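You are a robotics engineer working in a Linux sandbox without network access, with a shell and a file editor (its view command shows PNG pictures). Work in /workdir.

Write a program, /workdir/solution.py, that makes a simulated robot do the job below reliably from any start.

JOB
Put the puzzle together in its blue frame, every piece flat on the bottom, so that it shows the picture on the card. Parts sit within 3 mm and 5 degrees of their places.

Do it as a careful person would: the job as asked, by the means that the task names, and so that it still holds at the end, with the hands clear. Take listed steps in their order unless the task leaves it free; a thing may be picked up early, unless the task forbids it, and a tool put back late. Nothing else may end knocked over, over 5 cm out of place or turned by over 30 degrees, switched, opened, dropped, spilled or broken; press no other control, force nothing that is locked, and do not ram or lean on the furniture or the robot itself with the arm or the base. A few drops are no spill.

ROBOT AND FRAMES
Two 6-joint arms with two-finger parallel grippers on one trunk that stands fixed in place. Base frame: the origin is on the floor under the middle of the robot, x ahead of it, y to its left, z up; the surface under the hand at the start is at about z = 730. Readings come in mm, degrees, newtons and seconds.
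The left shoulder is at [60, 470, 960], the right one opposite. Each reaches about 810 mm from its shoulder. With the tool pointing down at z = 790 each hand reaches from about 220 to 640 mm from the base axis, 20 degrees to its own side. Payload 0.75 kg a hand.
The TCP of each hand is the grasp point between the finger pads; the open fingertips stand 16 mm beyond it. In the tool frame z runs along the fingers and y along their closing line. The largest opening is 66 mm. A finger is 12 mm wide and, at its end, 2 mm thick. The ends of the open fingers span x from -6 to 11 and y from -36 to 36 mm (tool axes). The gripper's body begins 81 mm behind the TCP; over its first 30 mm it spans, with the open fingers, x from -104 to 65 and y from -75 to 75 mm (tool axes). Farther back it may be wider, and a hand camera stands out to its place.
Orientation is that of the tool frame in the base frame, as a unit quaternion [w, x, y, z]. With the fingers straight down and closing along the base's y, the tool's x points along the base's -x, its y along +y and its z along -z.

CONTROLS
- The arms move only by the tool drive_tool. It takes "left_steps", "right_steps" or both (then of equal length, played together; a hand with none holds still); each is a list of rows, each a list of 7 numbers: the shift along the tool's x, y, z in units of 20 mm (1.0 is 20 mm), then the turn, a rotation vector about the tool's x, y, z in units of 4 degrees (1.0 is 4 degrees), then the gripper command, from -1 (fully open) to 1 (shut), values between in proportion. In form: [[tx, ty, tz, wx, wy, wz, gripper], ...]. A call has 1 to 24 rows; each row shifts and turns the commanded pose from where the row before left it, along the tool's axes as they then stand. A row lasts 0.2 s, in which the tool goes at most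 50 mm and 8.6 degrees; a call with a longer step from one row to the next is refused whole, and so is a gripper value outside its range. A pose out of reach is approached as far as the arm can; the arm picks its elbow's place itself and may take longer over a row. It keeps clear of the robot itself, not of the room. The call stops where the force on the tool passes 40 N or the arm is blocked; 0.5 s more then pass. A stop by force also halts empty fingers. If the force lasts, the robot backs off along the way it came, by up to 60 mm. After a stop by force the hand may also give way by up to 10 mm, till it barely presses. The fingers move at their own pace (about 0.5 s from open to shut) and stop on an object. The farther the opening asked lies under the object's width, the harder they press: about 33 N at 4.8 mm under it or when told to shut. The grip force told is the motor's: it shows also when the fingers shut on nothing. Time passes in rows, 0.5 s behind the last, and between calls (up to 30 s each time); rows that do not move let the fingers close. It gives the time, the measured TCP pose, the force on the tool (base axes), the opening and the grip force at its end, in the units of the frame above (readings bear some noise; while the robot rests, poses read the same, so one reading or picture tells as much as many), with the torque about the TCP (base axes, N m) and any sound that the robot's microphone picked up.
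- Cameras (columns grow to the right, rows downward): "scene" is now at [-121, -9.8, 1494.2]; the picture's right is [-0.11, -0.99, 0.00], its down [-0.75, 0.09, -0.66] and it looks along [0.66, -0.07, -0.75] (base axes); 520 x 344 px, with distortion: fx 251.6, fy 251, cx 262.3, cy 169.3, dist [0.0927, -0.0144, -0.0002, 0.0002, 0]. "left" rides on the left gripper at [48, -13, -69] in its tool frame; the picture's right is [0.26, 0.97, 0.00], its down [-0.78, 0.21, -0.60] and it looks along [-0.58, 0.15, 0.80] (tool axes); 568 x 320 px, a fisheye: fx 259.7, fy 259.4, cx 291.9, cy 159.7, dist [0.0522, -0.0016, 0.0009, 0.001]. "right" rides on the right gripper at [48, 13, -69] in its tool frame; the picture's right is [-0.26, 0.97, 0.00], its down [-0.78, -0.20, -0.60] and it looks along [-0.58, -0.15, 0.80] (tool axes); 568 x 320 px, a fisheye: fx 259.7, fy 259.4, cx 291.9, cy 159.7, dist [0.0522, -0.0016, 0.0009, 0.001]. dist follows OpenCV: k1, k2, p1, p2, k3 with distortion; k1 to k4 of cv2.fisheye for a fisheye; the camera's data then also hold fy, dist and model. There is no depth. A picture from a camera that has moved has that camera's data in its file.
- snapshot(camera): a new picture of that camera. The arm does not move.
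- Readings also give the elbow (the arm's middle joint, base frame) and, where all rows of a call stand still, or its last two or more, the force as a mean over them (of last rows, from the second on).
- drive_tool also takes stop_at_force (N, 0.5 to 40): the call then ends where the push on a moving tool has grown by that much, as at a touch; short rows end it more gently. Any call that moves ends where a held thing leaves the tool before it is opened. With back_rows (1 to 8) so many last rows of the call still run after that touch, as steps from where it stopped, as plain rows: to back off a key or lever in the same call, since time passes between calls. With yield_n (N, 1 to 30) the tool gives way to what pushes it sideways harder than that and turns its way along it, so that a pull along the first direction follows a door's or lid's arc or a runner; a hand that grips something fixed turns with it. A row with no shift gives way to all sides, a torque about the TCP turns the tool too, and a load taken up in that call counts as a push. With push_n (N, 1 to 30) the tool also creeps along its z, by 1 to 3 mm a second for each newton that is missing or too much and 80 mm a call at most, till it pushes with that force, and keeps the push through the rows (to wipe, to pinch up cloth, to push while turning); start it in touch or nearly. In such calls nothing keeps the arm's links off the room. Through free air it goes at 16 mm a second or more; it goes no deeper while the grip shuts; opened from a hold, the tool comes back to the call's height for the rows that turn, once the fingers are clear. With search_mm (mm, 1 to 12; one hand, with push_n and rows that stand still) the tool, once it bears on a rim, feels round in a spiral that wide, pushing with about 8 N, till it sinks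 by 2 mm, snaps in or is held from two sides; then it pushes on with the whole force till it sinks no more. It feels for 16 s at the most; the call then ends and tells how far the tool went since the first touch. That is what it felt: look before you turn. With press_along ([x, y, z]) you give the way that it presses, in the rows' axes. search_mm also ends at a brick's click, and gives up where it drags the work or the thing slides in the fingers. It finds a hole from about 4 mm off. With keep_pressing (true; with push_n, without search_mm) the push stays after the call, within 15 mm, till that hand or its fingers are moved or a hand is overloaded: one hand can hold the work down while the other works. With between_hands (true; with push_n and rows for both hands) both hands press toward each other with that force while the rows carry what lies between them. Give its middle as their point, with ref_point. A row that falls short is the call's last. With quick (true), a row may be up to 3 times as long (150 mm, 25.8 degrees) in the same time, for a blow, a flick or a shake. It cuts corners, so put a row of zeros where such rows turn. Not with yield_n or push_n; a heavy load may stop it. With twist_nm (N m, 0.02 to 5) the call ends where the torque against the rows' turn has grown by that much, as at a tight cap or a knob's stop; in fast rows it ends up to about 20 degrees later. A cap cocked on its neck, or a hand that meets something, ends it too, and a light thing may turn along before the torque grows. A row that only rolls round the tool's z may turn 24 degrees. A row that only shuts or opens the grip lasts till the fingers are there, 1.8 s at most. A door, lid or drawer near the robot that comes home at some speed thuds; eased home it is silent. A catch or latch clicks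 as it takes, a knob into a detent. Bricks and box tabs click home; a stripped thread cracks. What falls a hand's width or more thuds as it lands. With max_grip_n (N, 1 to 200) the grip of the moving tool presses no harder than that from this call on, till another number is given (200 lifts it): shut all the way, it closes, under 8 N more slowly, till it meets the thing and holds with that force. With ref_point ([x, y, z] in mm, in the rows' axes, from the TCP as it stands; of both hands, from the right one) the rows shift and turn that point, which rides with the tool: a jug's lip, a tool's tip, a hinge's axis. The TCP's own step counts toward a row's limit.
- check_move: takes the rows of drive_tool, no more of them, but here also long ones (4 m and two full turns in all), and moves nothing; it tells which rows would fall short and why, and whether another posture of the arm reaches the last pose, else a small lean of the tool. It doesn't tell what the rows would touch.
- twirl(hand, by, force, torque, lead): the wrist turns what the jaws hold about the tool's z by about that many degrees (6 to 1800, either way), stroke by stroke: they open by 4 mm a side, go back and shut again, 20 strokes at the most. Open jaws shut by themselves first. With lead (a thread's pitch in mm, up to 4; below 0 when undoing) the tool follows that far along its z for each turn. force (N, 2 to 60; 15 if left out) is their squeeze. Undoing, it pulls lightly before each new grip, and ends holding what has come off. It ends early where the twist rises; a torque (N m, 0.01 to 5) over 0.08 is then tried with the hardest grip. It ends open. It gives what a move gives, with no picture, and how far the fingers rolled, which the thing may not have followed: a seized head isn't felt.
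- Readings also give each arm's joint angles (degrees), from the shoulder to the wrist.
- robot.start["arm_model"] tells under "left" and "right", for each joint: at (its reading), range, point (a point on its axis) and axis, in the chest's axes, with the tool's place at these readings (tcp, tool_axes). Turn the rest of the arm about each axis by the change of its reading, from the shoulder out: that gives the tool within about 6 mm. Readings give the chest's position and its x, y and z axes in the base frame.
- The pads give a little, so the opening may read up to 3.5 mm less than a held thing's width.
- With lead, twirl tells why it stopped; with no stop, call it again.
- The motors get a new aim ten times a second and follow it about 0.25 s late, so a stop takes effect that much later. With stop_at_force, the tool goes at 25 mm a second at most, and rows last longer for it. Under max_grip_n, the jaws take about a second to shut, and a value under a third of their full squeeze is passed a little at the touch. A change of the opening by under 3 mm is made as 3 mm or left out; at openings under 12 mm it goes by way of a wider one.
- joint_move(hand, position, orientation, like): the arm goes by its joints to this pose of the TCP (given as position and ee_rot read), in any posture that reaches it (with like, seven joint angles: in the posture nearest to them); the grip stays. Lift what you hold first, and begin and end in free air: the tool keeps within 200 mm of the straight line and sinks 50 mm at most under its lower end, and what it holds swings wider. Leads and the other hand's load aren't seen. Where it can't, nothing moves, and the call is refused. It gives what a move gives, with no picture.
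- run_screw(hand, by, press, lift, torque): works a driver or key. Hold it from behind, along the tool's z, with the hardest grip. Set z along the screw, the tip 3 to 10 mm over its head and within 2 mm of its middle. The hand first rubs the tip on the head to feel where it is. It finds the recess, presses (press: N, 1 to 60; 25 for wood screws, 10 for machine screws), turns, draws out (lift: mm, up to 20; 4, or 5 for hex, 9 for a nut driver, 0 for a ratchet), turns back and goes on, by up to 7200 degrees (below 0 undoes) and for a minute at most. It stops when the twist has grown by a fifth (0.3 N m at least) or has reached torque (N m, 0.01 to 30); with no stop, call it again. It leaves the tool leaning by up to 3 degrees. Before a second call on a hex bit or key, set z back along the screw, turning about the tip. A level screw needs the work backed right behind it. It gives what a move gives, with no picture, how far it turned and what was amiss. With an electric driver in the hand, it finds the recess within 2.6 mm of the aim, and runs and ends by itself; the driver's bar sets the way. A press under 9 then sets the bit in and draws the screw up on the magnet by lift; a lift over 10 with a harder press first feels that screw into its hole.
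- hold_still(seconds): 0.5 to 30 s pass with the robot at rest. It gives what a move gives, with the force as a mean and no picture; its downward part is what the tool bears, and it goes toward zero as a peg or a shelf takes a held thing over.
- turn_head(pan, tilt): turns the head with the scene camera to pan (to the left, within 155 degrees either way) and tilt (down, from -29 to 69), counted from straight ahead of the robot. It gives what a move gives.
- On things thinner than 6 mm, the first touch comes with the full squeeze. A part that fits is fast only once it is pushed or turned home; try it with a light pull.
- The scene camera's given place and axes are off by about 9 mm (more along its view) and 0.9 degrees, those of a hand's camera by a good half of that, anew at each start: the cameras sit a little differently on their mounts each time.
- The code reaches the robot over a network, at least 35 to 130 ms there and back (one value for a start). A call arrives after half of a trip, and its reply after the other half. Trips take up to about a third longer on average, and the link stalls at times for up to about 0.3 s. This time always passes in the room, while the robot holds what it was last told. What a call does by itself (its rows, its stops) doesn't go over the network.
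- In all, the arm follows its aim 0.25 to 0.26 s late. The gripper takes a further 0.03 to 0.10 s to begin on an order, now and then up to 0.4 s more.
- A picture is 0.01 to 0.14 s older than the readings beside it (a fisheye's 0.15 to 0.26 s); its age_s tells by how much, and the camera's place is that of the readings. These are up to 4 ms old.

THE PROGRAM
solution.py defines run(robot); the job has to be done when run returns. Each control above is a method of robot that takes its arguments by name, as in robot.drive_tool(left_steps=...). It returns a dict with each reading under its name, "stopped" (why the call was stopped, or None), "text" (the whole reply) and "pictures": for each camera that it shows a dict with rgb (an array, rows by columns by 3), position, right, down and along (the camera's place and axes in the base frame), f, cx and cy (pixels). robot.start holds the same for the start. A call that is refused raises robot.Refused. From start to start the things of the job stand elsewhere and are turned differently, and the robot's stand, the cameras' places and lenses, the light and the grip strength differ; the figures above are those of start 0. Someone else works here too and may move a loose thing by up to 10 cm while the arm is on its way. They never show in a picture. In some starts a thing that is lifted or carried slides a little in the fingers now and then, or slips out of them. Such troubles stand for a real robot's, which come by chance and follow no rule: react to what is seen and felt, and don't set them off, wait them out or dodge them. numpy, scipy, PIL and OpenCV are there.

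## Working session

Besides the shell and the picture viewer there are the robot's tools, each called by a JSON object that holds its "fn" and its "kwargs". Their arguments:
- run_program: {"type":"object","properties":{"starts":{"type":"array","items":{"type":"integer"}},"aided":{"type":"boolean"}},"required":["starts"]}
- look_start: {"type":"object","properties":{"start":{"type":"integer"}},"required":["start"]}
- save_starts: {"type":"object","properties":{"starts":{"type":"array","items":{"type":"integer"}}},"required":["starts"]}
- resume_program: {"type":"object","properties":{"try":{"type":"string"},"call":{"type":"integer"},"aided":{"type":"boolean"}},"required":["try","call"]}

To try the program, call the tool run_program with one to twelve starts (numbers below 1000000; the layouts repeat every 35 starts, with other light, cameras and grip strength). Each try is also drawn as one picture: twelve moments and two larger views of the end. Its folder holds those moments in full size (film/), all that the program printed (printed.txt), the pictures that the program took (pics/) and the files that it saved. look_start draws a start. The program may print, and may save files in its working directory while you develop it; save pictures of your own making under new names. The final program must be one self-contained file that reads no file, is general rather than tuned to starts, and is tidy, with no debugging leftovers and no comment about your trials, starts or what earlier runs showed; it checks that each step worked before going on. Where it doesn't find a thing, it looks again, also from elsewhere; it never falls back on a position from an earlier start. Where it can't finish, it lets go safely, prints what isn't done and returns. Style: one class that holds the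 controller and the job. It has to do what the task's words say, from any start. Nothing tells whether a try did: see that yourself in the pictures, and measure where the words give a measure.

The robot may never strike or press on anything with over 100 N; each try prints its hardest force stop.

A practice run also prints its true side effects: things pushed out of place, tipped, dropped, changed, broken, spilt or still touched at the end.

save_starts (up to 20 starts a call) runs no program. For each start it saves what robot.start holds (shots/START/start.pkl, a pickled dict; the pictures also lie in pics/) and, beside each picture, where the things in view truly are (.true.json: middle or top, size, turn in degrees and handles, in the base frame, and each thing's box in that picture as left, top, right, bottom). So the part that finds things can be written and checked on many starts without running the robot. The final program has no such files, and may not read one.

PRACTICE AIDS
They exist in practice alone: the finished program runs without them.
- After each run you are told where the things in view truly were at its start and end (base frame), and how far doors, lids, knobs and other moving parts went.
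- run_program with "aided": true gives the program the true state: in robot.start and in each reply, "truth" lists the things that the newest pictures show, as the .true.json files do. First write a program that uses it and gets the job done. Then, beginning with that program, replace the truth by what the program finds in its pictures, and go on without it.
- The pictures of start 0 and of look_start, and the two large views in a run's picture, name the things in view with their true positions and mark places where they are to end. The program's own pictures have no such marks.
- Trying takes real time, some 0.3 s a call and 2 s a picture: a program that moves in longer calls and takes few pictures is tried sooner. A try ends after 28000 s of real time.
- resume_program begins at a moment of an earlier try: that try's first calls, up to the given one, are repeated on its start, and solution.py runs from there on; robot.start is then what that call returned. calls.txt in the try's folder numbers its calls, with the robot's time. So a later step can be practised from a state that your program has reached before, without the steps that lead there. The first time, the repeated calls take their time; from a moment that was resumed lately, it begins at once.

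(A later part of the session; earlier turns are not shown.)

```bash
cd /workdir/dev; cat src/50_hands.py
```

```text
    # ---- Picking up ----

    def sight_piece(self, arm, piece, search):
        """Fit a loose piece in a new view, searching round its last place if asked. The fit, or None."""
        view, known = self.look(arm), self.loose[piece]
        centre = self.centre_of(piece)
        fit = self.fit_piece(view, piece, known.pose, coarse=False)
        if search or fit.support < 0.55:
            known.quality = 0
            found = self.note_pieces(view, centre[:2], (140, 140)).get(piece, fit)
            fit = max(fit, found, key=lambda each: each.support)
        if fit.support < 0.5:
            self.loose.pop(piece, None)
            return None
        self.loose[piece] = SimpleNamespace(pose=fit.pose, quality=1.0 + 0.3 * fit.support, doubt=0.0)
        return fit

    def pick(self, arm, piece, grip):
        """Take a piece by a planned grip and lift it. False, with an empty hand, if that failed."""
        expected = self.loose[piece].pose
        self.set_opening(arm, min(grip.width + 13, FULL_OPENING))
        if not self.travel(arm, raised(expected @ grip.tool, 50)):
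            return self.give_up(arm, piece, grip)
        found = self.sight_piece(arm, piece, search=True)
        if not found:
            self.note("NOT THERE")
            return False
        change = change_of(inverse(expected) @ found.pose, self.models[piece].centre)
        if (np.linalg.norm(change[:3]) > 25 or np.linalg.norm(change[3:]) > 12 or self.is_nearly_in(piece)
                or self.reachable(arm.hand, found.pose @ grip.tool, 1.5) is None):
            self.note("ELSEWHERE", change)
            return False
        if not self.straddle(arm, piece, grip):
            return self.give_up(arm, piece, grip)
        self.set_opening(arm, grip.width - 7)
        arm.held = SimpleNamespace(piece=piece, width=grip.width,
                                   pose=grip.swing @ inverse(self.tool(arm)) @ self.loose[piece].pose)
        self.note("shut", arm.opening, grip.width)
        if abs(arm.opening - grip.width + 1) < 3.2:
            self.rise(arm, 35)
            if self.sight_held(arm, self.look(arm)):
                del self.loose[piece]
                return True
        return self.give_up(arm, piece, grip)

    def straddle(self, arm, piece, grip):
        """Bring the open fingers down beside a piece by sight, asking a little less the longer it
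        takes. False if they don't get there."""
        height = 15.0
        for attempt in range(10):
            goal = self.loose[piece].pose @ pose((0, 0, height)) @ grip.tool
            if not (self.step(arm, goal, pace=8) and self.sight_piece(arm, piece, search=False)):
                self.note("VANISHED")
                return False
            miss = change_of(inverse(self.loose[piece].pose) @ self.tool(arm) @ inverse(grip.tool),
                             apply(grip.tool, TIP))
            along, across, above = abs(miss[:2] @ grip.facing), abs(miss[1::-1] @ grip.facing), miss[2]
            self.note("pick", height, miss)
            extra = max(attempt - 2, 0) / 5
            if (height == 0 and along < 1.5 + extra and across < 2 + extra
                    and -1 - extra < above < (grip.slack if extra else 1)):
                return True
            height = 0.0 if along < 3 and across < 3.5 and above < height + 4.5 else 15.0
        return False

    def give_up(self, arm, piece, grip):
        """Let go, get clear, and remember that this grip didn't work."""
        self.note("GIVE UP", piece)
        self.failures.append((piece, arm.hand, id(grip)))
        arm.held = None
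        self.set_opening(arm, FULL_OPENING)
        self.rise(arm, 45)
        return False

    def rise(self, arm, height):
        tool = self.tool(arm)
        return self.step(arm, raised(tool, min(height, max(830 - tool[2, 3], 0))), pace=15, learn=0)

    def sight_held(self, arm, view):
        """Update how the piece lies in the fingers and mask it in the view. False if it is gone."""
        held, model = arm.held, self.models[arm.held.piece]
        if arm.opening < held.width - 4.5:
            self.note("GONE", arm.opening)
            return False
        start = self.tool(arm) @ held.pose
        fit = self.fit(view, model.edges, start, (1, 1, 1, 2, 2, 1), (4, 2, 2))
        if fit.support < 0.65:
            fit = max(fit, self.fit_piece(view, held.piece, start), key=lambda each: each.support)
        self.note("held", change_of(inverse(start) @ fit.pose, model.centre), fit.support)
        if fit.support < 0.4:
            return False
        held.pose = inverse(self.tool(arm)) @ fit.pose
        prism = apply(fit.pose, np.r_[model.outline, model.outline - (0, 0, THICKNESS)])
        pixels = project(view, prism).reshape(2, -1, 2)
        for part in np.linspace(0, 1, 7):
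            self.hide(view, pixels[0] + part * (pixels[1] - pixels[0]))
        return True

    # ---- Putting in ----

    def sight_puzzle(self, view, tracking):
        """Update the poses of the frame and the pieces in it from a view. False if it isn't seen.

        Where the rim shows clearly and the pieces don't agree with it, the rim alone counts.
        """
        freedom, reaches = ((0.8, 0.8, 0.6, 0.2, 0.2, 0.4), (6, 4, 2, 2)) if tracking else (
            (4, 4, 3, 0.8, 0.8, 1), (14, 9, 5, 3, 2))
        edges = self.landmarks(view, self.puzzle)
        fit = self.fit(view, edges, self.puzzle, freedom, reaches, play=(0.4, 0.4, 0.5))
        if tracking and fit.support < 0.4:
            return self.sight_puzzle(view, False)
        if not tracking:
            rim = self.fit(view, edges[edges["part"] == RIM], self.puzzle, freedom, reaches)
            gap = abs(apply(inverse(rim.pose) @ fit.pose, self.rim_edges["point"])[:, 2] - RIM_Z).max()
            if rim.support > 0.8 and rim.doubt[2] < 0.7 and (gap > 3 or fit.support < 0.35):
                self.note("RIMONLY", gap, fit.support, rim.support)
                self.puzzle = rim.pose
                return True
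        self.note("frame", change_of(inverse(self.puzzle) @ fit.pose @ fit.slides[RIM], np.zeros(3)), fit.support, fit.count)
        if fit.support < 0.35:
            return False
        self.puzzle = fit.pose @ fit.slides[RIM]
        for piece, place in self.placed.items():
            self.placed[piece] = inverse(fit.slides[RIM]) @ fit.slides[piece] @ place
        return True

    def seat(self, piece):
        """The pose in the frame that leaves a piece most room between its neighbours."""
        sides, centre = piece_sides(piece), self.models[piece].centre
        slopes, shifts = list(0.12 * np.eye(3)), [0.0] * 3
        for index, (normal, distance, joint) in enumerate(sides):
            if joint and joint[2] in self.placed:
                head = joint[0] + joint[1] * KNOB_REACH * normal
                spots = [(head, normal), (head, normal[::-1]), (head, normal[::-1])]
                spots += [(normal * distance + sides[other][0] * sides[other][1], normal)
                          for other in (index - 1, index - 3)]
                for point, direction in spots:
                    point, direction = np.r_[point, 0], np.r_[direction, 0]
                    slopes.append([*direction[:2], np.radians(np.cross(point - centre, direction)[2])])
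                    shifts.append((apply(self.placed[joint[2]], point) - point) @ direction)
        x, y, yaw = np.linalg.lstsq(np.array(slopes), np.array(shifts), rcond=None)[0]
        return nudge((x, y, 0, 0, 0, yaw), centre)

    def held_place(self, arm):
        return inverse(self.puzzle) @ self.tool(arm) @ arm.held.pose

    def held_heights(self, arm):
        """The heights of the held piece's underside over the frame's floor."""
        return apply(self.held_place(arm), self.models[arm.held.piece].outline)[:, 2]

    def sunk(self, piece, place):
        """How far a piece at a pose in the frame has sunk between its neighbours, at the least."""
        edges = self.seated_edges(piece)
        return THICKNESS - apply(place, edges["point"][edges["seam"]])[:, 2].max(initial=0)

    def watch(self, arm, moved_freely):
        """Follow the held piece and the frame after a move.

        Raises LookupError if the arm was stopped, the piece or the frame is no longer seen, or the
        piece is being levered round in the fingers.
        """
        view = self.look(arm)
        if not (self.sight_held(arm, view) and self.sight_puzzle(view, tracking=True) and moved_freely):
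            raise LookupError
        if np.linalg.norm(change_of(arm.held.pose @ inverse(arm.held.arrival), TIP)[3:]) > 14:
            self.note("PIVOTED")
            raise LookupError

    def steer(self, arm, goal, pace=6.0, learn=0.0):
        """Step the held piece to a pose in the frame and look. How far its underside is off sideways."""
        self.watch(arm, self.step(arm, self.puzzle @ goal @ inverse(arm.held.pose), pace, learn))
        model = self.models[arm.held.piece]
        underside = model.outline - (0, 0, THICKNESS)
        self.note("  at", change_of(self.held_place(arm), model.centre - (0, 0, THICKNESS)), "goal", change_of(goal, model.centre)[[0, 1, 2, 5]])
        return abs(apply(self.held_place(arm), underside) - apply(goal, underside))[:, :2].max()

    def interlock(self, arm):
        """Set the held piece on its neighbours and wiggle it till it sinks in. False if it won't."""
        piece = arm.held.piece
        underside = self.models[piece].centre - (0, 0, THICKNESS)
        for press in (3.0, 3.0, 4.0, 2.5):
            for attempt in range(4):
                miss = self.steer(arm, raised(self.seat(piece), THICKNESS + 2.5), learn=0.5)
                if miss < 1.2 + 0.2 * attempt and self.held_heights(arm).max() < THICKNESS + 5.5:
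                    break
            self.steer(arm, raised(self.seat(piece), THICKNESS - 1), pace=1.0)
            for radius in (1.2, 2.0, 2.8, 3.6, 2.0, 3.2):
                depth = self.sunk(piece, self.held_place(arm))
                if depth > 2.2:
                    return True
                if np.ptp(self.held_heights(arm)) > 4:
                    self.steer(arm, raised(self.seat(piece), THICKNESS - depth - 2), pace=1.5)
                point = apply(self.tool(arm) @ arm.held.pose, underside)
                miss = (apply(self.puzzle @ self.seat(piece), underside) - point)[:2]
                self.watch(arm, self.rub(arm, point, press, spiral(miss, 1.2 if depth > 1.2 else radius)))
                self.note("SWEEP", radius, miss, self.sunk(piece, self.held_place(arm)), np.ptp(self.held_heights(arm)))
            if self.sunk(piece, self.held_place(arm)) > 1.8:
                return True
            self.steer(arm, raised(self.held_place(arm), 6.0), pace=2.0)
        return False

    def lowest_height(self, arm):
        """How far over the floor the held piece has to stay for the fingers to clear the others."""
        half = arm.held.width / 2
        spans = np.outer((-1, 1), (half + 2, half + 5, half + 8)).ravel()
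        ends = apply(inverse(arm.held.pose), np.r_[grid((-2, 3, 8), spans, [16]), grid((-7, 12), spans, [8])])
        return max(0.0, (self.top_at(ends) - ends[:, 2]).max())

    def lower(self, arm):
        """Take the held piece past the rim and as far down as the fingers allow. False if it hangs
        on the top of a neighbour."""
        rim = THICKNESS + RIM_Z
        inward = -sum((normal for normal, _, joint in piece_sides(arm.held.piece) if not joint), np.zeros(2))
        for margin in (0.8, 1.2, 1.8, 2.4) if inward.any() else ():
            lowest = self.lowest_height(arm)
            self.steer(arm, pose((*margin * inward, rim + 2.5)), learn=0.25)
            self.steer(arm, pose((*margin * inward, max(lowest - 2, rim - 5))), pace=2.0)
            heights = self.held_heights(arm)
            self.note("RIM", heights.min(), heights.max(), lowest)
            if heights.max() > THICKNESS - 1:
                return False
            if heights.max() < max(rim - 0.8, lowest + 0.6):
                break
        for _ in range(3):
            lowest = self.lowest_height(arm)
            miss = self.steer(arm, pose((0, 0, lowest - 0.3)), pace=3.0, learn=0.25)
            heights = self.held_heights(arm)
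            self.note("LOWER", miss, heights.min(), heights.max(), lowest)
            if heights.max() > THICKNESS - 1 or (heights.min() < lowest + 1.0 and miss < 1.0):
                break
        return heights.max() < THICKNESS - 1

    def hover(self, arm):
        """Carry the held piece over its place and sight the frame, seeking it anew if it has moved."""
        for _ in range(3):
            goal = self.frame @ inverse(arm.held.pose)
            if self.strain(arm.hand, goal, margin=1.0) == np.inf or not self.travel(arm, raised(goal, 42)):
                return False
            view, self.puzzle = self.look(arm), self.frame
            if not self.sight_held(arm, view):
                return False
            if self.sight_puzzle(view, tracking=False):
                return True
            if not self.relocate(arm):
                return False
        return False

    def insert(self, arm):
        """Bring the held piece into its place. False if it isn't in.

        A piece that is hooked into others is never drawn out again, for it would lift them too.
        """
        piece = arm.held.piece
        if not self.hover(arm):
            return False
        arm.held.arrival = arm.held.pose
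        alone = not any(joint and joint[2] in self.placed for _, _, joint in piece_sides(piece))
        try:
            for _ in range(2):
                self.steer(arm, raised(self.seat(piece), THICKNESS + 9), pace=8, learn=0.7)
                if not (alone or self.interlock(arm)):
                    return False
                if self.lower(arm):
                    return True
                self.steer(arm, raised(self.held_place(arm), 12.0))
        except LookupError:
            return self.held_heights(arm).max() < THICKNESS - 2.5
        return False

    def release(self, arm):
        """Open the fingers a little, rise, and note where the piece now lies."""
        held, arm.held = arm.held, None
        self.loose[held.piece] = SimpleNamespace(pose=self.tool(arm) @ held.pose, quality=0.0, doubt=9.0)
        self.set_opening(arm, min(held.width + 9, FULL_OPENING))
        self.rise(arm, 35)

    def put_down(self, arm, rest):
        """Set the held piece down at a resting pose. False if it was lost on the way."""
        if not self.travel(arm, raised(rest, 35) @ inverse(arm.held.pose)):
            return False
        if not self.sight_held(arm, self.look(arm)):
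            return False
        for height in (5.0, 0.0):
            self.step(arm, raised(rest, height) @ inverse(arm.held.pose), learn=0.5 * (height > 0))
        return True

    def put_down_here(self, arm):
        """Lower the held piece, if it is still there, onto whatever lies under it."""
        if self.sight_held(arm, self.look(arm)):
            tool = self.tool(arm)
            face = apply(inverse(self.frame) @ tool @ arm.held.pose, self.models[arm.held.piece].outline)
            self.step(arm, raised(tool, (self.top_at(face) + THICKNESS - face[:, 2]).max()), learn=0)

    def top_at(self, points):
        """The height of the table, board, frame or placed piece under points in the puzzle's axes."""
        outside = (np.abs(points[..., :2]) - RIM_OUTER).max(-1)
        off_board = (np.abs(points[..., :2]) - BOARD_OUTER).max(-1) > 3
        tops = np.select([off_board, outside > 0, outside > -RIM_WIDTH],
                         [TABLE_Z, BOARD_Z, RIM_Z], -THICKNESS)
        for piece in self.placed:
            tops[(outside <= -RIM_WIDTH) & (painted(self.models[piece].mask, points) > 0)] = 0
        return tops
```

```bash
cd /workdir/dev; cat src/20_vision.py
```

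```text
    # ---- Reading the pictures ----

    def look(self, arm):
        """A new view from the arm's camera, with its colour cast taken out."""
        shot = self.robot.snapshot(camera=arm.hand)["pictures"][arm.hand]
        return self.make_view(arm, shot)

    def make_view(self, arm, shot):
        rgb = np.asarray(shot["rgb"], np.float32)
        pixels = rgb[::4, ::4].reshape(-1, 3)
        hue = chroma(pixels)
        plain = ((pixels.min(1) > 120) & (pixels.max(1) < 250)
                 & (abs(hue[:, 0] - 0.05) < 0.09) & (abs(hue[:, 1]) < 0.05))
        if plain.sum() > 500 and len(arm.tints) < 12:
            arm.tints.append(np.median(unit(pixels[plain]), 0) / unit(np.array([1.06, 1.02, 0.92])))
        if arm.tints:
            rgb = rgb / np.median(arm.tints, 0).astype(np.float32)
        view = SimpleNamespace(
            arm=arm, rgb=rgb, hue=chroma(rgb), joints=arm.joints, camera=self.tool(arm) @ arm.mount,
            middle=np.array([shot["cx"], shot["cy"]]), focal=np.array([shot["f"], shot["fy"]]),
            distortion=np.r_[np.asarray(shot["dist"])[3::-1], 1])
        view.free = np.zeros(rgb.shape[:2], np.uint8)
        cv2.circle(view.free, tuple(view.middle.astype(int).tolist()), 285, 1, -1)
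        lengths = np.arange(0, 81, 5)
        for side in (1, -1):
            outline = np.r_[finger_line("front", arm.opening, side, lengths[::-1]),
                            finger_line("back", arm.opening, side, lengths)]
            self.hide(view, project(view, apply(self.tool(arm), outline)))
        return view

    @staticmethod
    def hide(view, pixels):
        """Mark a polygon of the view, with a small border, as not to be read."""
        polygon = [np.round(pixels).astype(np.int32)]
        view.free = view.free.copy()
        cv2.fillPoly(view.free, polygon, 0)
        cv2.polylines(view.free, polygon, True, 0, 5)

    @staticmethod
    def colour_edges(profile, slope, edges):
        """How well each step along the search lines passes from the inner to the outer colour."""
        hue = chroma(profile)
        inside, outside = np.roll(hue, 4, 1), np.roll(hue, -4, 1)
        inner, outer = edges["inner"][:, None], edges["outer"][:, None]
        differs = 1 - np.exp(-((inside - outside) ** 2).sum(-1) / 0.08 ** 2)
        strength = np.linalg.norm(slope, axis=2) + abs(slope[..., 0] - slope[..., 2])
        fits = np.where(np.isnan(outer[..., 0]), differs, likeness(outside, np.nan_to_num(outer)))
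        seams, light = edges["seam"], profile[edges["seam"]].mean(2)
        strength[seams] = 5 * gaussian_filter1d(light, 2.0, axis=1, order=2)
        fits[seams] = light < 0.94 * np.minimum(np.roll(light, 5, 1), np.roll(light, -5, 1))
        return strength, likeness(inside, inner) * fits

    @staticmethod
    def dark_edges(profile, slope, edges):
        """How well each step along the search lines passes from a dark finger to the light."""
        return np.maximum(slope.mean(2), 0), np.roll(profile.max(2), 5, 1) < 100

    def find_edges(self, view, edges, reach, judge):
        """For each modelled edge: its pixel, the direction across it, and the seen edge's offset."""
        pixels = project(view, edges["point"])
        across = unit(project(view, edges["point"] + 0.1 * edges["ahead"]) - pixels)[:, ::-1] * (1, -1)
        outward = project(view, edges["point"] + 0.1 * edges["normal"]) - pixels
        across *= np.sign((across * outward).sum(1, keepdims=True))
        steps = np.arange(-reach - 4, reach + 4.1, 0.5)
        lines = pixels[:, None] + steps[:, None] * across[:, None]
        profile = sample(view.rgb, lines)
        strength, fits = judge(profile, 2 * gaussian_filter1d(profile, 1.4, axis=1, order=1), edges)
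        free = sample(view.free, lines) > 0
        peak = (strength >= np.roll(strength, 1, 1)) & (strength >= np.roll(strength, -1, 1))
        score = np.minimum(strength, 60) * fits * peak * np.roll(free, 3, 1) * np.roll(free, -3, 1)
        score *= (abs(steps) <= reach) * np.exp(-0.5 * (steps / reach) ** 2)
        row, best = np.arange(len(edges)), np.clip(score.argmax(1), 1, len(steps) - 2)
        before, top, after = (strength[row, best + shift] for shift in (-1, 0, 1))
        offsets = steps[best] + 0.25 * (before - after) / np.minimum(before - 2 * top + after, -1e-6)
        found = (score[row, best] > 4) & (fits[row, best] > 0.25)
        return pixels, across, np.where(found, offsets, np.nan), free[:, len(steps) // 2]

    def fit(self, view, edges, start, freedom, reaches, judge=None, play=None):
        """Move a model from a pose till its edges lie on the view's.

        freedom: how far it may plausibly shift and turn, in its own axes. reaches: the search
        widths in pixels, from coarse to fine. play: how far each of its parts may slide and turn
        by itself. The result has the pose, the slides, the number and the share of visible edge
        samples that fit, and how uncertain the pose remains.
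        """
        def points_at(values):
            slides = values[6:].reshape(-1, 3)[parts] if play else np.zeros((1, 3))
            return apply(start @ nudge(values[:6], centre),
                         edges["point"] + slides * (1, 1, 0) + slides[:, 2:] * levers)

        labels, parts = np.unique(edges["part"], return_inverse=True)
        centre = edges["point"].mean(0)
        middles = np.array([edges["point"][edges["part"] == label].mean(0) for label in labels])
        levers = np.radians(np.cross((0, 0, 1), edges["point"] - middles[parts]))
        stiffness = np.diag(1 / np.r_[freedom, np.outer(1 + (labels == RIM), play or ()).ravel()] ** 2)
        change = np.zeros(len(stiffness))
        for reach in reaches:
            placed = moved(edges, start @ nudge(change[:6], centre))
            placed["point"] = points = points_at(change)
            pixels, across, offsets, free = self.find_edges(view, placed, reach, judge or self.colour_edges)
            gradients = np.stack([((project(view, points + 0.01 * axis) - pixels) * across).sum(1)
                                  for axis in np.eye(3)], 1)
            slopes = np.stack([((points_at(change + 0.01 * axis) - points) * gradients).sum(1)
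                               for axis in np.eye(len(change))], 1) * 1e4
            slopes, offsets = slopes[~np.isnan(offsets)], offsets[~np.isnan(offsets)]
            noise, update = max(0.35, reach / 5), np.zeros(len(change))
            for loosen in (3, 2, 1.5, 1, 1, 1):
                misses = offsets - slopes @ update
                weights = 0.15 / (noise ** 2 + (misses / loosen) ** 2)
                information = slopes.T @ (slopes * weights[:, None]) + stiffness
                update = np.linalg.solve(information, slopes.T @ (offsets * weights) - stiffness @ change)
            change = change + update
        count = int((abs(offsets - slopes @ update) < 0.7).sum())
        slides = {label: nudge((x, y, 0, 0, 0, yaw), middle)
                  for label, middle, (x, y, yaw) in zip(labels, middles, change[6:].reshape(-1, 3))}
        return SimpleNamespace(pose=start @ nudge(change[:6], centre), slides=slides, count=count,
                               support=count / max(free.sum(), min(0.3 * len(edges), 100)),
                               doubt=np.sqrt(np.diag(np.linalg.inv(information))[:6]))

    @staticmethod
    def best_pose(view, features, points, expected, poses):
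        """Among many poses of a model, the one where the view best agrees with its colours."""
        expected = expected - expected.mean(0)
        features = cv2.GaussianBlur(features, (0, 0), 2.5).reshape(*view.free.shape, -1)
        features = features * view.free[..., None]
        scores = []
        for first in range(0, len(poses), 2000):
            batch = poses[first:first + 2000]
            places = np.einsum("nij,kj->nki", batch[:, :3, :3], points) + batch[:, None, :3, 3]
            seen = sample(features, project(view, places)).reshape(len(batch), len(points), -1)
            scores.append((seen * expected).sum((1, 2)))
        return poses[np.concatenate(scores).argmax()]

    def find_frame(self, view, near, spread):
        """Search around a pose for the blue rim. The fit, or None."""
        rim, beside = (along_polygon(box(-100 - out, -75 - out, 100 + out, 75 + out), 16)[0]
                       for out in (9.5, 30))
        within = along_polygon(box(-88, -63, 88, 63), 16)[0]
        for piece in self.placed:
            within = within[painted(self.models[piece].mask, within) == 0]
        points = np.r_[rim, beside, within]
        expected = (np.arange(len(points)) < len(rim))[:, None] * 1.0
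        shifts = np.arange(-spread, spread + 1, 10)
        poses = np.array([near @ pose((x, y, z), turn("z", yaw))
                          for yaw in range(-15, 16, 6) for z in (-20, 0, 20)
                          for x, y in grid(shifts, shifts)])
        start = self.best_pose(view, colour_features(view.hue)[..., 0],
                               np.c_[points, np.full(len(points), RIM_Z)], expected, poses)
        fit = self.fit(view, self.landmarks(view, start), start, (30, 30, 30, 6, 6, 6), (16, 12, 8, 5, 3, 2))
        return fit if fit.support > 0.35 and fit.doubt.max() < 1.0 else None

    def landmarks(self, view, frame):
        """The edges of the frame and of the pieces in it, in the puzzle's axes.

        Where the view shows the rim's outer wall, the frame's outline is the foot of that wall.
        """
        rim = self.rim_edges.copy()
        sight = apply(inverse(frame), view.camera[:3, 3]) - rim["point"]
        rim["point"][(sight * rim["normal"]).sum(1) > 0, 2] = BOARD_Z
        return np.concatenate([rim] + [moved(self.seated_edges(piece), place)
                                       for piece, place in self.placed.items()])

    def seated_edges(self, piece):
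        """A piece's edges as they show between the other pieces in the frame."""
        edges = self.models[piece].edges.copy()
        for other in set(self.placed) - {piece}:
            beyond = painted(self.models[other].mask, edges["point"] + 1.5 * edges["normal"])
            edges["seam"] |= np.isnan(edges["outer"][:, 0]) & (beyond > 0)
        edges["point"][edges["seam"]] += HALF_GAP * edges["normal"][edges["seam"]]
        return edges

    def find_card(self, view):
        """The pose of the card's picture, if the view shows the harbour on it, else None."""
        points = grid(np.linspace(-92, 92, 13), np.linspace(-68, 68, 10), [0])
        expected = colour_features(chroma(painted(cv2.blur(self.picture, (60, 60)), points)))
        ahead, aside = self.frame[:2, 3]
        poses = np.array([pose((x, y, CARD_HEIGHT), turn("z", yaw - 90) @ turn("x", 90 - CARD_LEAN))
                          for yaw in range(-30, 31, 10) for x in np.arange(ahead + 200, ahead + 440, 15)
                          for y in np.arange(aside - 200, aside + 201, 12)])
        start = self.best_pose(view, colour_features(view.hue), points * CARD_SCALE, expected, poses)
        edges = self.inside_edges.copy()
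        edges["point"] *= CARD_SCALE
        fit = self.fit(view, edges, start, (20, 20, 20, 4, 8, 3), (10, 8, 5, 3, 2))
        return fit.pose if fit.support > 0.3 else None

    def make_templates(self):
        """Every piece from above at 36 turns, 2.5 mm to the pixel: its colours, their strength, its
        face, and its face with the border that is bare round a piece that lies alone."""
        offsets = grid(np.arange(-18, 19), np.arange(-18, 19)) * 2.5
        features = colour_features(chroma(self.picture[::4, ::4]))
        colours, faces, areas = [], [], []
        for model in self.models:
            mask = model.mask[::4, ::4]
            layers = np.dstack([features * mask[..., None], cv2.dilate(mask, np.ones((21, 21))), mask])
            layers = cv2.GaussianBlur(layers, (0, 0), 3, borderType=cv2.BORDER_CONSTANT)
            for yaw in range(0, 360, 10):
                points = offsets @ turn("z", yaw)[:2, :2] + model.centre[:2]
                pixels = (points * (2, -2) + (199.5, 149.5))[None]
                patch = sample(layers[..., :4], pixels)[0]
                faces.append(sample(layers[..., 4], pixels)[0] ** 2)
                distance = np.abs(points) - (100, 75)
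                colours.append(patch[:, :3].T.ravel())
                areas.append(np.maximum(patch[:, 3], (distance.max(1) > -1) & (distance.max(1) < 5)
                                        & (np.abs(points - model.centre[:2]).max(1) < 32)))
        colours, faces, areas = (np.array(part, np.float32) for part in (colours, faces, areas))
        return colours, (colours.reshape(len(areas), 3, -1) ** 2).sum(1), faces, areas

    def match_pieces(self, view, middle, half, pieces, on_top):
        """Where in an area the view looks like one of these pieces: (score, piece, pose), best first.

        on_top: seek them lying on the frame or on other pieces, not on the bare board or table.
        """
        height = self.frame[2, 3] + (10 if on_top else BOARD_Z + THICKNESS - 2)
        xs, ys = (np.arange(centre - size - 45, centre + size + 45, 2.5)
                  for centre, size in zip(middle, half))
        points = grid(xs, ys, [height]).reshape(len(xs), len(ys), 3)
        pixels = project(view, points)
        sight = view.camera[:3, 3] - points
        free = (sample(view.free, pixels) > 0) & (sight[..., 2] > 0.45 * np.linalg.norm(sight, axis=2))
        overhang = points + sight * (PLATFORM_TOP - height) / max(sight[0, 0, 2], 100)
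        free &= (overhang[..., 0] > PLATFORM_FRONT) & (points[..., 0] > PLATFORM_FRONT)
        free &= (on_top | ~self.on_frame(points)) & ~self.behind_card(view, points)
        blur = max(0.3, 250 / np.linalg.norm(view.camera[:3, 3] - (*middle, height)) - 0.4)
        features = sample(cv2.GaussianBlur(colour_features(view.hue), (0, 0), blur), pixels) * free[..., None]
        layers = np.dstack([features, (features ** 2).sum(2), free]).astype(np.float32)
        windows = np.lib.stride_tricks.sliding_window_view(layers, (37, 37), (0, 1))
        busy = cv2.blur(np.sqrt(layers[..., 3]), (19, 19))[18:-18, 18:-18]
        spots = np.argwhere((busy > 0.07) & (busy > 0.6 * cv2.dilate(busy, np.ones((13, 13)))))
        chosen = (np.array(pieces)[:, None] * 36 + np.arange(36)).ravel()
        colours, energies, faces, areas = (part[chosen] for part in self.templates)
        areas = faces if on_top else areas
        scores = np.zeros((len(spots), len(chosen)), np.float32)
        for first in range(0, len(spots), 1000):
            patches = windows[tuple(spots[first:first + 1000].T)].reshape(-1, 5, 37 * 37)
            agreement = patches[:, :3].reshape(len(patches), -1) @ colours.T
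            shown = patches[:, 4] @ energies.T / energies.sum(1)
            norm = np.sqrt((patches[:, 3] @ areas.T + 2) * (shown * energies.sum(1) + 2))
            scores[first:first + 1000] = agreement / norm * np.minimum(1, 0.55 + 0.5 * shown)
        matches = []
        while scores.size and scores.max() > 0.66 and len(matches) < 30:
            spot, template = np.unravel_index(scores.argmax(), scores.shape)
            piece, yaw = divmod(int(chosen[template]), 36)
            place = pose(points[tuple(spots[spot] + 18)], turn("z", 10 * yaw))
            matches.append((float(scores[spot, template]), piece, place @ pose(-self.models[piece].centre)))
            near = np.linalg.norm(spots - spots[spot], axis=1) < 14
            rivals = scores[near]
            rivals[(rivals < scores[spot, template] - 0.06) | (chosen // 36 == piece)] = 0
            scores[near] = rivals
        return matches

    def on_frame(self, points):
        """Which points lie on the rim or on a piece in the frame."""
        local = apply(inverse(self.frame), points)
        outside = (np.abs(local[..., :2]) - RIM_OUTER).max(-1)
        covered = (outside < 4) & (outside > -21)
        for piece in self.placed:
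            covered |= (outside < 0) & (painted(self.models[piece].mask, local) > 0)
        return covered

    def behind_card(self, view, points):
        """Which points a view shows the card's picture at."""
        if self.card is None:
            return np.zeros(points.shape[:-1], bool)
        eye, local = apply(inverse(self.card), view.camera[:3, 3]), apply(inverse(self.card), points)
        share = eye[2] / (eye[2] - local[..., 2] + 1e-9)
        crossing = eye + share[..., None] * (local - eye)
        return (share > 0) & (np.abs(crossing[..., :2]) < CARD_SCALE * np.array([108, 83])).all(-1)

    def search_widths(self, view, piece, place):
        """From coarse to fine, the widths in pixels that a piece's edges are sought in."""
        distance = np.linalg.norm(apply(place, self.models[piece].centre) - view.camera[:3, 3])
        return [max(2.0, round(width * view.focal[0] / distance)) for width in (5, 3.5, 2, 1, 0.5)]

    def fit_piece(self, view, piece, start, coarse=True):
        """Fit a piece near a pose, trying tilted starts too if a level one doesn't do."""
        model, widths, best = self.models[piece], self.search_widths(view, piece, start), None
        for tilt in ((0, 0), (13, 0), (-13, 0), (0, 13), (0, -13)):
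            guess = start @ nudge((0, 0, 0, *tilt, 0), model.centre)
            fit = self.fit(view, model.edges, guess, (5, 5, 6, 5, 5, 6), widths)
            if best is None or fit.support > best.support:
                best = fit
            if best.support > 0.7 or not coarse:
                break
        return best

    def fit_seated(self, view, piece, place):
        """Fit a piece between its neighbours, near a pose in the frame."""
        start = self.puzzle @ place
        return self.fit(view, self.seated_edges(piece), start, (2, 2, 3, 3, 3, 2),
                        self.search_widths(view, piece, start)[1:])
```

```bash
cd /workdir/dev; cat src/30_survey.py; cat p2.py; cat mk.sh; cat e0.py; cat mkres.py; cat sm.py
```

```text
    # ---- Getting to know the arms and the table ----

    def calibrate_mount(self, arm, view):
        """Find where the camera sits on the hand from how it sees the fingertips."""
        edges, tool = finger_edges(arm.opening), self.tool(arm)
        view = SimpleNamespace(**{**vars(view), "free": np.ones_like(view.free)})
        light = np.minimum(view.rgb.max(2), 130) / 130
        aside = np.cross(edges["ahead"], unit(edges["point"] - arm.mount[:3, 3]))
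        aside = unit(aside * (aside * edges["normal"]).sum(1, keepdims=True))
        sight = arm.mount[:3, :3] @ np.diag([1, 1, 2])
        poses = np.array([tool @ pose(sight @ shift) for shift in grid(*[np.arange(-10, 11)] * 3)])
        start = self.best_pose(view, light, np.r_[edges["point"] + 1.3 * aside, edges["point"] - 1.3 * aside],
                               np.repeat([[1.0], [-1.0]], len(edges), 0), poses)
        fit = self.fit(view, edges, start, (4, 4, 4, 0.4, 0.4, 0.4), (5, 3, 2, 2), self.dark_edges)
        if fit.support > 0.8:
            arm.mount = inverse(fit.pose) @ view.camera
        return fit.support > 0.8

    def find_fingertips(self):
        """Calibrate both cameras' mounts, over the light table where the first picture won't do."""
        def over_table(arm):
            self.set_opening(arm, FULL_OPENING)
            for heading, (x, y) in itertools.product((180, 90, -90), ((400, 100), (380, 250))):
                tool = pose((x, y if arm.hand == "left" else -y - 250, 840), upright(heading))
                if self.travel(arm, tool) and self.calibrate_mount(arm, self.look(arm)):
                    return True
            return False

        unknown = [arm for hand, arm in self.arms.items()
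                   if not self.calibrate_mount(arm, self.make_view(arm, self.robot.start["pictures"][hand]))]
        return all(over_table(arm) for arm in unknown)

    def sight_frame(self, arm, sightings, near, spread):
        """Look for the frame from where the arm is, and refine the arms' joint errors by it."""
        view = self.look(arm)
        fit = self.find_frame(view, near, spread)
        if fit:
            sightings.append((arm, arm.joints, inverse(view.camera) @ fit.pose))
            self.solve_offsets(sightings)
        return view, fit

    def solve_offsets(self, sightings):
        """The joint errors and the frame's pose that make all sightings of it agree."""
        def unpack(values):
            offsets = dict(zip(self.arms, values[:12].reshape(2, 6)))
            return offsets, pose(values[12:15], turn("z", values[15]))

        def misses(values):
            offsets, frame = unpack(values)
            parts = [values[:12] / np.tile((1.2, 0.8, 0.8, 3, 2, 2.5), 2),
                     [(values[14] - FACE_HEIGHT) / 3, (values[15] + 90) / 4]]
            for arm, joints, seen in sightings:
                found = forward(arm.hand, joints + offsets[arm.hand]) @ arm.mount @ seen
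                parts.append(change_of(inverse(frame) @ found, np.zeros(3)) / (2, 2, 1, 0.4, 0.4, 0.3))
            return np.concatenate(parts)

        arm, joints, seen = sightings[-1]
        guess = (forward(arm.hand, joints + arm.offsets) @ arm.mount @ seen)[:3, 3]
        values = least_squares(misses, np.r_[np.zeros(12), guess, -90], loss="soft_l1", f_scale=2).x
        offsets, self.frame = unpack(values)
        for hand, arm in self.arms.items():
            arm.offsets = offsets[hand]

    def calibrate(self):
        """View the frame from several postures of each arm. The views, or None if it isn't found."""
        right, sightings, views = self.arms["right"], [], []
        for arm in self.arms.values():
            self.set_opening(arm, FULL_OPENING)
        for x, y in ((400, -180), (330, -80), (450, -300), (330, -400), (400, 0)):
            near = pose((x, y, FACE_HEIGHT), turn("z", -90))
            spots = self.viewpoints(right, near[:3, 3], 380, (15, 30, 45))
            if spots and self.travel(right, min(spots.values(), key=lambda tool: self.effort(right, tool))):
                view, fit = self.sight_frame(right, sightings, near, 150)
                if fit:
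                    views.append(view)
                    break
        else:
            return None
        for arm in (right, self.arms["left"]):
            spots = self.viewpoints(arm, self.frame[:3, 3], 350, (0, 15, 30, 45, 60))
            if len(spots) < 6:
                spots = self.viewpoints(arm, self.frame[:3, 3], 430, (15, 30, 40, 50, 60))
            for tool in self.spread_out(arm, list(spots.values()), 4):
                if self.travel(arm, tool):
                    views.append(self.sight_frame(arm, sightings, self.frame, 70)[0])
            self.seek_card(views)
        return [self.refresh(view) for view in views]

    def seek_card(self, views):
        """Find the card in these views, or else in new ones of the room behind the frame."""
        for view in views:
            if self.card is None:
                self.card = self.find_card(self.refresh(view))
        for aside, variant in itertools.product((0, 150, -150), (0, 1)):
            if self.card is None:
                view = self.view_spot(apply(self.frame, (aside, 300, 60)), 400, variant, (45, 60, 75))
                self.card = self.find_card(view) if view else None

    def relocate(self, arm):
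        """Find the frame again after it has been moved. False if it isn't found."""
        spots = self.viewpoints(arm, self.frame[:3, 3], 330, (0, 15, 30, 45))
        for tool in sorted(spots.values(), key=lambda tool: self.effort(arm, tool))[:9:3]:
            if not self.travel(arm, tool):
                continue
            view = self.look(arm)
            if arm.held and not self.sight_held(arm, view):
                return False
            fit = self.find_frame(view, self.frame, 120)
            if fit:
                x, y, _, _, _, yaw = change_of(inverse(self.frame) @ fit.pose, np.zeros(3))
                self.note("RELOCATED", x, y, yaw)
                self.frame = self.frame @ pose((x, y, 0), turn("z", yaw))
                return True
        return False

    def effort(self, arm, tool):
        """Roughly how long the way to a pose is, in degrees of the joints."""
        return np.abs(backward(arm.hand, tool) - arm.joints) @ (2, 1, 1, 0.5, 0.5, 1)

    def spread_out(self, arm, tools, count):
        """Up to `count` of these poses that differ most, in an order that saves turning."""
        postures = np.array([backward(arm.hand, tool) for tool in tools]).reshape(-1, 6)
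        weighted, chosen = postures * (2, 1, 1, 1, 1, 0.6), []
        for _ in range(min(count, len(tools))):
            others = weighted[chosen] if chosen else weighted.mean(0, keepdims=True)
            chosen.append(np.linalg.norm(weighted[:, None] - others, axis=2).min(1).argmax())
        chosen.sort(key=lambda index: postures[index, 5], reverse=bool(arm.joints[5] > 0))
        return [tools[index] for index in chosen]

    def refresh(self, view):
        """Place an earlier view's camera by what is now known of its arm."""
        view.camera = forward(view.arm.hand, view.joints + view.arm.offsets) @ view.arm.mount
        return view

    def centre_of(self, piece):
        return apply(self.loose[piece].pose, self.models[piece].centre)

    def note_pieces(self, view, middle, half):
        """Enter the loose pieces that a view shows in an area. The fits, by piece."""
        wanted = [piece for piece in PIECES if piece not in self.placed
                  and not any(arm.held and arm.held.piece == piece for arm in self.arms.values())]
        found = []
        for score, piece, start in self.match_pieces(view, middle, half, wanted, False) if wanted else ():
            fit = self.fit_piece(view, piece, start, coarse=score > 0.75)
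            if fit.support > 0.35:
                found.append((score + 0.3 * fit.support, piece, fit))
        fits = {}
        for quality, piece, fit in sorted(found, key=lambda each: -each[0]):
            centre = apply(fit.pose, self.models[piece].centre)
            rivals = [other for other in self.loose
                      if (other == piece) != (np.linalg.norm(self.centre_of(other) - centre) < 30)]
            if piece in fits or quality < 0.9 or any(
                    other in fits or self.loose[other].quality > quality for other in rivals):
                continue
            for other in rivals:
                del self.loose[other]
            fits[piece], doubt = fit, fit.doubt[:3].max() + fit.doubt[3:].max()
            known = self.loose.get(piece)
            if known is None or doubt < known.doubt:
                self.loose[piece] = SimpleNamespace(pose=fit.pose, quality=quality, doubt=doubt)
            self.loose[piece].quality = max(quality, known.quality if known else 0)
        return fits

    def note_fallen(self, view, piece, middle):
        """Enter a piece that a view shows on top of other things near a spot. False if it doesn't."""
        fits = [self.fit_piece(view, piece, start)
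                for _, _, start in self.match_pieces(view, middle, (120, 120), [piece], True)[:6]]
        self.note("FALLEN", piece, [round(fit.support, 2) for fit in fits])
        best = max(fits, key=lambda fit: fit.support, default=None)
        if best and best.support > 0.5:
            self.loose[piece] = SimpleNamespace(pose=best.pose, quality=1.0 + 0.3 * best.support, doubt=0.0)
        return piece in self.loose

    def view_spot(self, target, distance, variant=0, leans=(0, 15, 30, 45)):
        """Look at a point with the nearer arm that can; variants look from other sides."""
        for arm in sorted(self.arms.values(), key=lambda arm: np.linalg.norm(SHOULDERS[arm.hand] - target)):
            spots = self.viewpoints(arm, target, distance, leans)
            ranked = sorted(spots, key=lambda key: self.effort(arm, spots[key]) + 5 * abs(key[1] - 15))
            if ranked and self.travel(arm, spots[ranked[3 * variant % len(ranked)]]):
                return self.look(arm)
        return None

    def survey(self, wanted):
        """Look over the table, from new sides each round, till these pieces are surely found."""
        def missing():
            return [piece for piece in wanted if piece not in self.placed
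                    and (piece not in self.loose or self.loose[piece].quality < (1.0, 0.9)[variant > 0])]

        stations = [(-290, -130), (-350, 0), (-290, 140), (0, 160), (290, 140), (350, 0), (290, -130),
                    (0, -130)]
        if self.arms["left"].parked:
            stations.reverse()
        for variant in range(3):
            for x, y in stations:
                if not missing():
                    return
                target = apply(self.frame, (x, y, 0))
                target[0] = max(target[0], 250)
                view = self.view_spot(target, 300, variant)
                if view:
                    self.note_pieces(view, self.frame[:2, 3], (300, 500))
            stations.reverse()
exec(open('p1.py').read().split('j=None')[0])
j=PuzzleJob(SimpleNamespace(start=pickle.load(open('../shots/0/start.pkl','rb'))));j.allowed=lambda a,t:True
rows=[]
def setup(n):
    tr=truth(n); tr.setdefault('puzzle frame',tr.get('cream project board'))
    if tr['puzzle frame'] is None: return False
    j.frame=pose((*tr['puzzle frame']['centre'][:2],760.3),turn('z',-90));c=tr.get('harbour picture card')
    j.card=pose((*c['centre'][:2],851),turn('z',c['yaw'])@turn('x',61)) if c else pose((j.frame[0,3]+320,j.frame[1,3],851),turn('z',-90)@turn('x',61))
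    j.placed={};j.loose={i:SimpleNamespace(pose=pose(np.add(tr[i]['centre'],(0,0,8)),turn('z',tr[i]['yaw']))@pose(-bbc(j.models[i]))) for i in PIECES if i in tr}
    return True
if __name__=='__main__':
  for n in range(35):
    if not setup(n): continue
    for i in j.loose:
        o=j.options(i,j.loose[i].pose,j.choices(i,j.models[i].deep_grips))
        rows.append((round(o[0][0],1) if o else 99,len(o),n,i,j.centre_of(i).round().tolist(),o[0][1].hand if o else ''))
  print(len(rows))
  for r in sorted(rows,reverse=True)[:16]: print(r)
#!/bin/bash
cd /workdir/dev; cat src/[0-8]*.py src/dbg.py $1 > ../solution.py; python -m py_compile ../solution.py
def run(robot): spied(robot, PuzzleJob, 'run')
# usage: mkres.py RUN snap driver.py  -> solution.py that restores the job's state at that snapshot
import sys,pickle,base64,glob,subprocess,re
run,n,drv=sys.argv[1],int(sys.argv[2]),sys.argv[3]
d=f'/workdir/runs/{run}'; L=pickle.load(open(d+'/log.pkl','rb')); snaps=[e for e in L['log'] if e['name']=='snapshot']
st=snaps[n]['state']; call=[i for i,e in enumerate(L['log']) if e is snaps[n]][0]
src=''.join(open(f).read() for f in sorted(glob.glob('src/[0-8]*.py')))+open('src/dbg.py').read()
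shots={h:{k:v for k,v in s.items() if k!='rgb'} for h,s in L['start']['pictures'].items()}
src+=f"\nimport base64\nSTATE,SHOTS=pickle.loads(base64.b64decode({base64.b64encode(pickle.dumps((st,shots)))!r}))\n"+open(drv).read()
src+='''
def run(robot):
    if not robot.start.get('pictures') or 'left' not in robot.start['pictures']: robot.start['pictures']=SHOTS
    def go(self):
        for k,v in STATE.items(): setattr(self,k,v)
        self.take_readings(robot.start); experiment(self)
    PuzzleJob.go=go; spied(robot,PuzzleJob,'go')
'''
open('../solution.py','w').write(src); compile(src,'s','exec')
print('call',call,'t',L['log'][call-1]['t']); print(open(d+'/calls.txt').read().split('\n')[call-2:call+2])
import sys,glob,re
V='-v' in sys.argv
for n in sys.argv[1:]:
  for d in sorted(glob.glob(f'/workdir/runs/{n}*')):
    try: L=open(d+'/notes.txt').read().split('\n')
    except: print('#####',d,'no notes'); continue
    moves=[]; head=[]; cur=dict(x=head)
    for l in L:
        w=l.split()
        if len(w)<2 or w[0]=='snap': continue
        l=re.sub(r' +',' ',l)
        if w[1]=='==':
            cur=dict(t=w[0],h=f"{w[3]}{w[4][0]}{'*' if 'True' in l else ''}",p=0,a=0,s=0,r=0,seat='',x=[]); moves.append(cur)
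        elif w[1]=='frame' and 'card' in l:
            q=eval(l[l.index('{'):]); head.append(l[:l.index('{')]+f" n {len(q)} weak { {k:v for k,v in q.items() if v<1.0} }")
        elif w[1] in('frame','shut','LOWER','CHECKED','SHOVE') or w[0]=='CHECK': pass
        elif w[1]=='held':
            v=list(map(float,l[l.index('[')+1:l.index(']')].split()))
            if max(map(abs,v[:3]))>3.5 or max(map(abs,v[3:]))>6 or float(w[-1])<0.5: cur['x'].append(l[:70])
        elif w[1]=='pick': cur['p']+=1
        elif w[1]=='at': cur['a']+=1
        elif w[1]=='SWEEP': cur['s']+=1
        elif w[1]=='RIM': cur['r']+=1
        elif w[1]=='SEAT' and w[2]!='unseen' and not cur['seat'] and float(w[-1])<2: cur['seat']=l
        elif w[0]=='STOP': cur['x'].append('STOP '+('short' if w[1]=='None' else l[15:85]))
        else: cur['x'].append(l[:80])
    print('#####',d.split('/')[-1],*head[:6],'|',open(d+'/printed.txt').read().strip()[-300:])
    print('  ',' '.join(f"{m['h']}:{m['p']}/{m['a']}/{m['s']}" for m in moves[:24]),len(moves))
    for m in [m for m in moves if m['x']][:7]:
        x=[y for i,y in enumerate(m['x']) if i==0 or y[:12]!=m['x'][i-1][:12]]
        if x: print('    ',m['t'],m['h'],'; '.join(x[:9 if not V else 99]),'...' if len(x)>9 else '')
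```

```bash
cd /workdir/runs/028_start21; ls; tail -60 notes.txt
```

```text
calls.txt
film
film.png
log.pkl
notes.txt
pics
printed.txt
solution.py
   snap 225 call 574
683.3 pick 0.0 [-0.15 -1.87 -2.17 -0.36 -0.08  0.12]
   snap 226 call 576
684.5 pick 0.0 [ 0.11 -0.68 -0.52 -0.35  0.03  0.13]
685.8 shut 49.2 50.2
   snap 227 call 579
687.2 held [-0.59  0.26 -0.22  0.27  0.19  0.04] 0.92
   snap 228 call 582
697.2 held [-0.03 -0.   -0.06 -0.1   0.1   0.01] 0.9
697.2 frame [-0.02  2.63 -0.4  -0.21 -0.22 -0.29] 0.92 1443
   snap 229 call 584
698.9 held [-0.02  0.04  0.11  0.14 -0.04  0.  ] 0.89
698.9 frame [-0.2  -0.31  0.06 -0.03  0.    0.11] 0.9 1313
698.9   at [-2.74  0.44 26.08  0.14  0.46 -0.04] goal [-1.08  0.52 25.   -0.13]
   snap 230 call 586
700.3 held [ 0.04 -0.01  0.    0.01  0.13 -0.05] 0.86
700.3 frame [ 0.32  0.19 -0.35  0.    0.01 -0.2 ] 0.9 1188
700.3   at [-1.73  1.45 19.18  0.15  0.23  0.06] goal [-1.14  0.49 18.5  -0.16]
   snap 231 call 588
702.3 held [-0.02 -0.04  0.18 -0.94 -0.19  0.02] 0.85
702.3 frame [ 0.39  0.02  0.28 -0.    0.03 -0.04] 0.88 1155
702.3   at [-1.95  0.27 16.22 -0.58 -0.31 -0.03] goal [-1.03  0.73 15.    0.06]
   snap 232 call 590
705.8 held [ 0.04  0.11  0.06  0.51  0.38 -0.06] 0.84
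705.8 frame [ 0.08  0.1  -0.09 -0.06 -0.02 -0.04] 0.87 1135
705.8 SWEEP 1.2 [ 0.32 -0.83] -0.07 0.18
   snap 233 call 592
709.2 held [-0.01  0.01  0.13 -0.31  0.06 -0.  ] 0.84
709.2 frame [-0.01  0.13  0.05 -0.02 -0.06  0.08] 0.88 1153
709.2 SWEEP 2.0 [-0.83 -0.86] 0.06 0.17
   snap 234 call 594
712.6 held [ 0.01  0.01  0.22 -0.95  0.09  0.02] 0.82
712.6 frame [-0.21  0.16  0.06  0.04  0.03 -0.06] 0.87 1152
712.6 SWEEP 2.8 [-0.93 -0.91] -0.31 0.95
   snap 235 call 596
716.1 held [ 0.    0.02  0.08 -0.59  0.24  0.03] 0.82
716.1 frame [ 0.05 -0.29 -0.1  -0.03 -0.08  0.2 ] 0.88 1152
716.1 SWEEP 3.6 [-1.05 -0.92] -0.51 1.55
   snap 236 call 598
719.5 held [ 0.02 -0.   -0.05  0.42  0.11  0.  ] 0.82
719.5 frame [ 0.11  0.1   0.11  0.08  0.01 -0.12] 0.91 1131
719.5 SWEEP 2.0 [-0.98 -0.86] 3.12 1.92
   snap 237 call 600
720.8 held [-0.04  0.    0.13 -0.54 -0.54  0.03] 0.84
720.8 frame [ 0.23 -0.32 -0.18  0.04  0.07  0.07] 0.92 1170
720.8   at [-0.4   0.28 10.14 -0.69 -0.7   0.01] goal [-0.8  0.8  9.8  0. ]
   snap 238 call 602
722.5 held [ 0.02 -0.03  0.01  0.02 -0.12  0.05] 0.82
722.5 frame [-0.3   0.12  0.02 -0.06 -0.03 -0.03] 0.93 1178
722.5   at [-0.38  1.1   6.48  0.19 -0.24  0.23] goal [-0.8   0.8   4.79  0.  ]
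722.5 RIM 6.3 6.66 6.79
   snap 239 call 604
723.7 held [ 0.    0.01 -0.02 -0.05  0.05  0.01] 0.84
723.7 frame [-0.09 -0.09  0.06 -0.    0.1  -0.  ] 0.94 1193
723.7   at [-0.47  0.84  6.39  0.03  0.11 -0.3 ] goal [0.  0.  6.2 0. ]
723.7 LOWER 0.97 6.33 6.45 6.5
   snap 240 call 607
726.3 frame [-0.21 -0.13  0.01  0.05 -0.01 -0.14] 0.91 1548
726.3 SEAT 3 [-0.07  0.64  0.18  0.31  0.4   0.41] 0.99 0.49
Not done: pieces [10] are not in their places.
```

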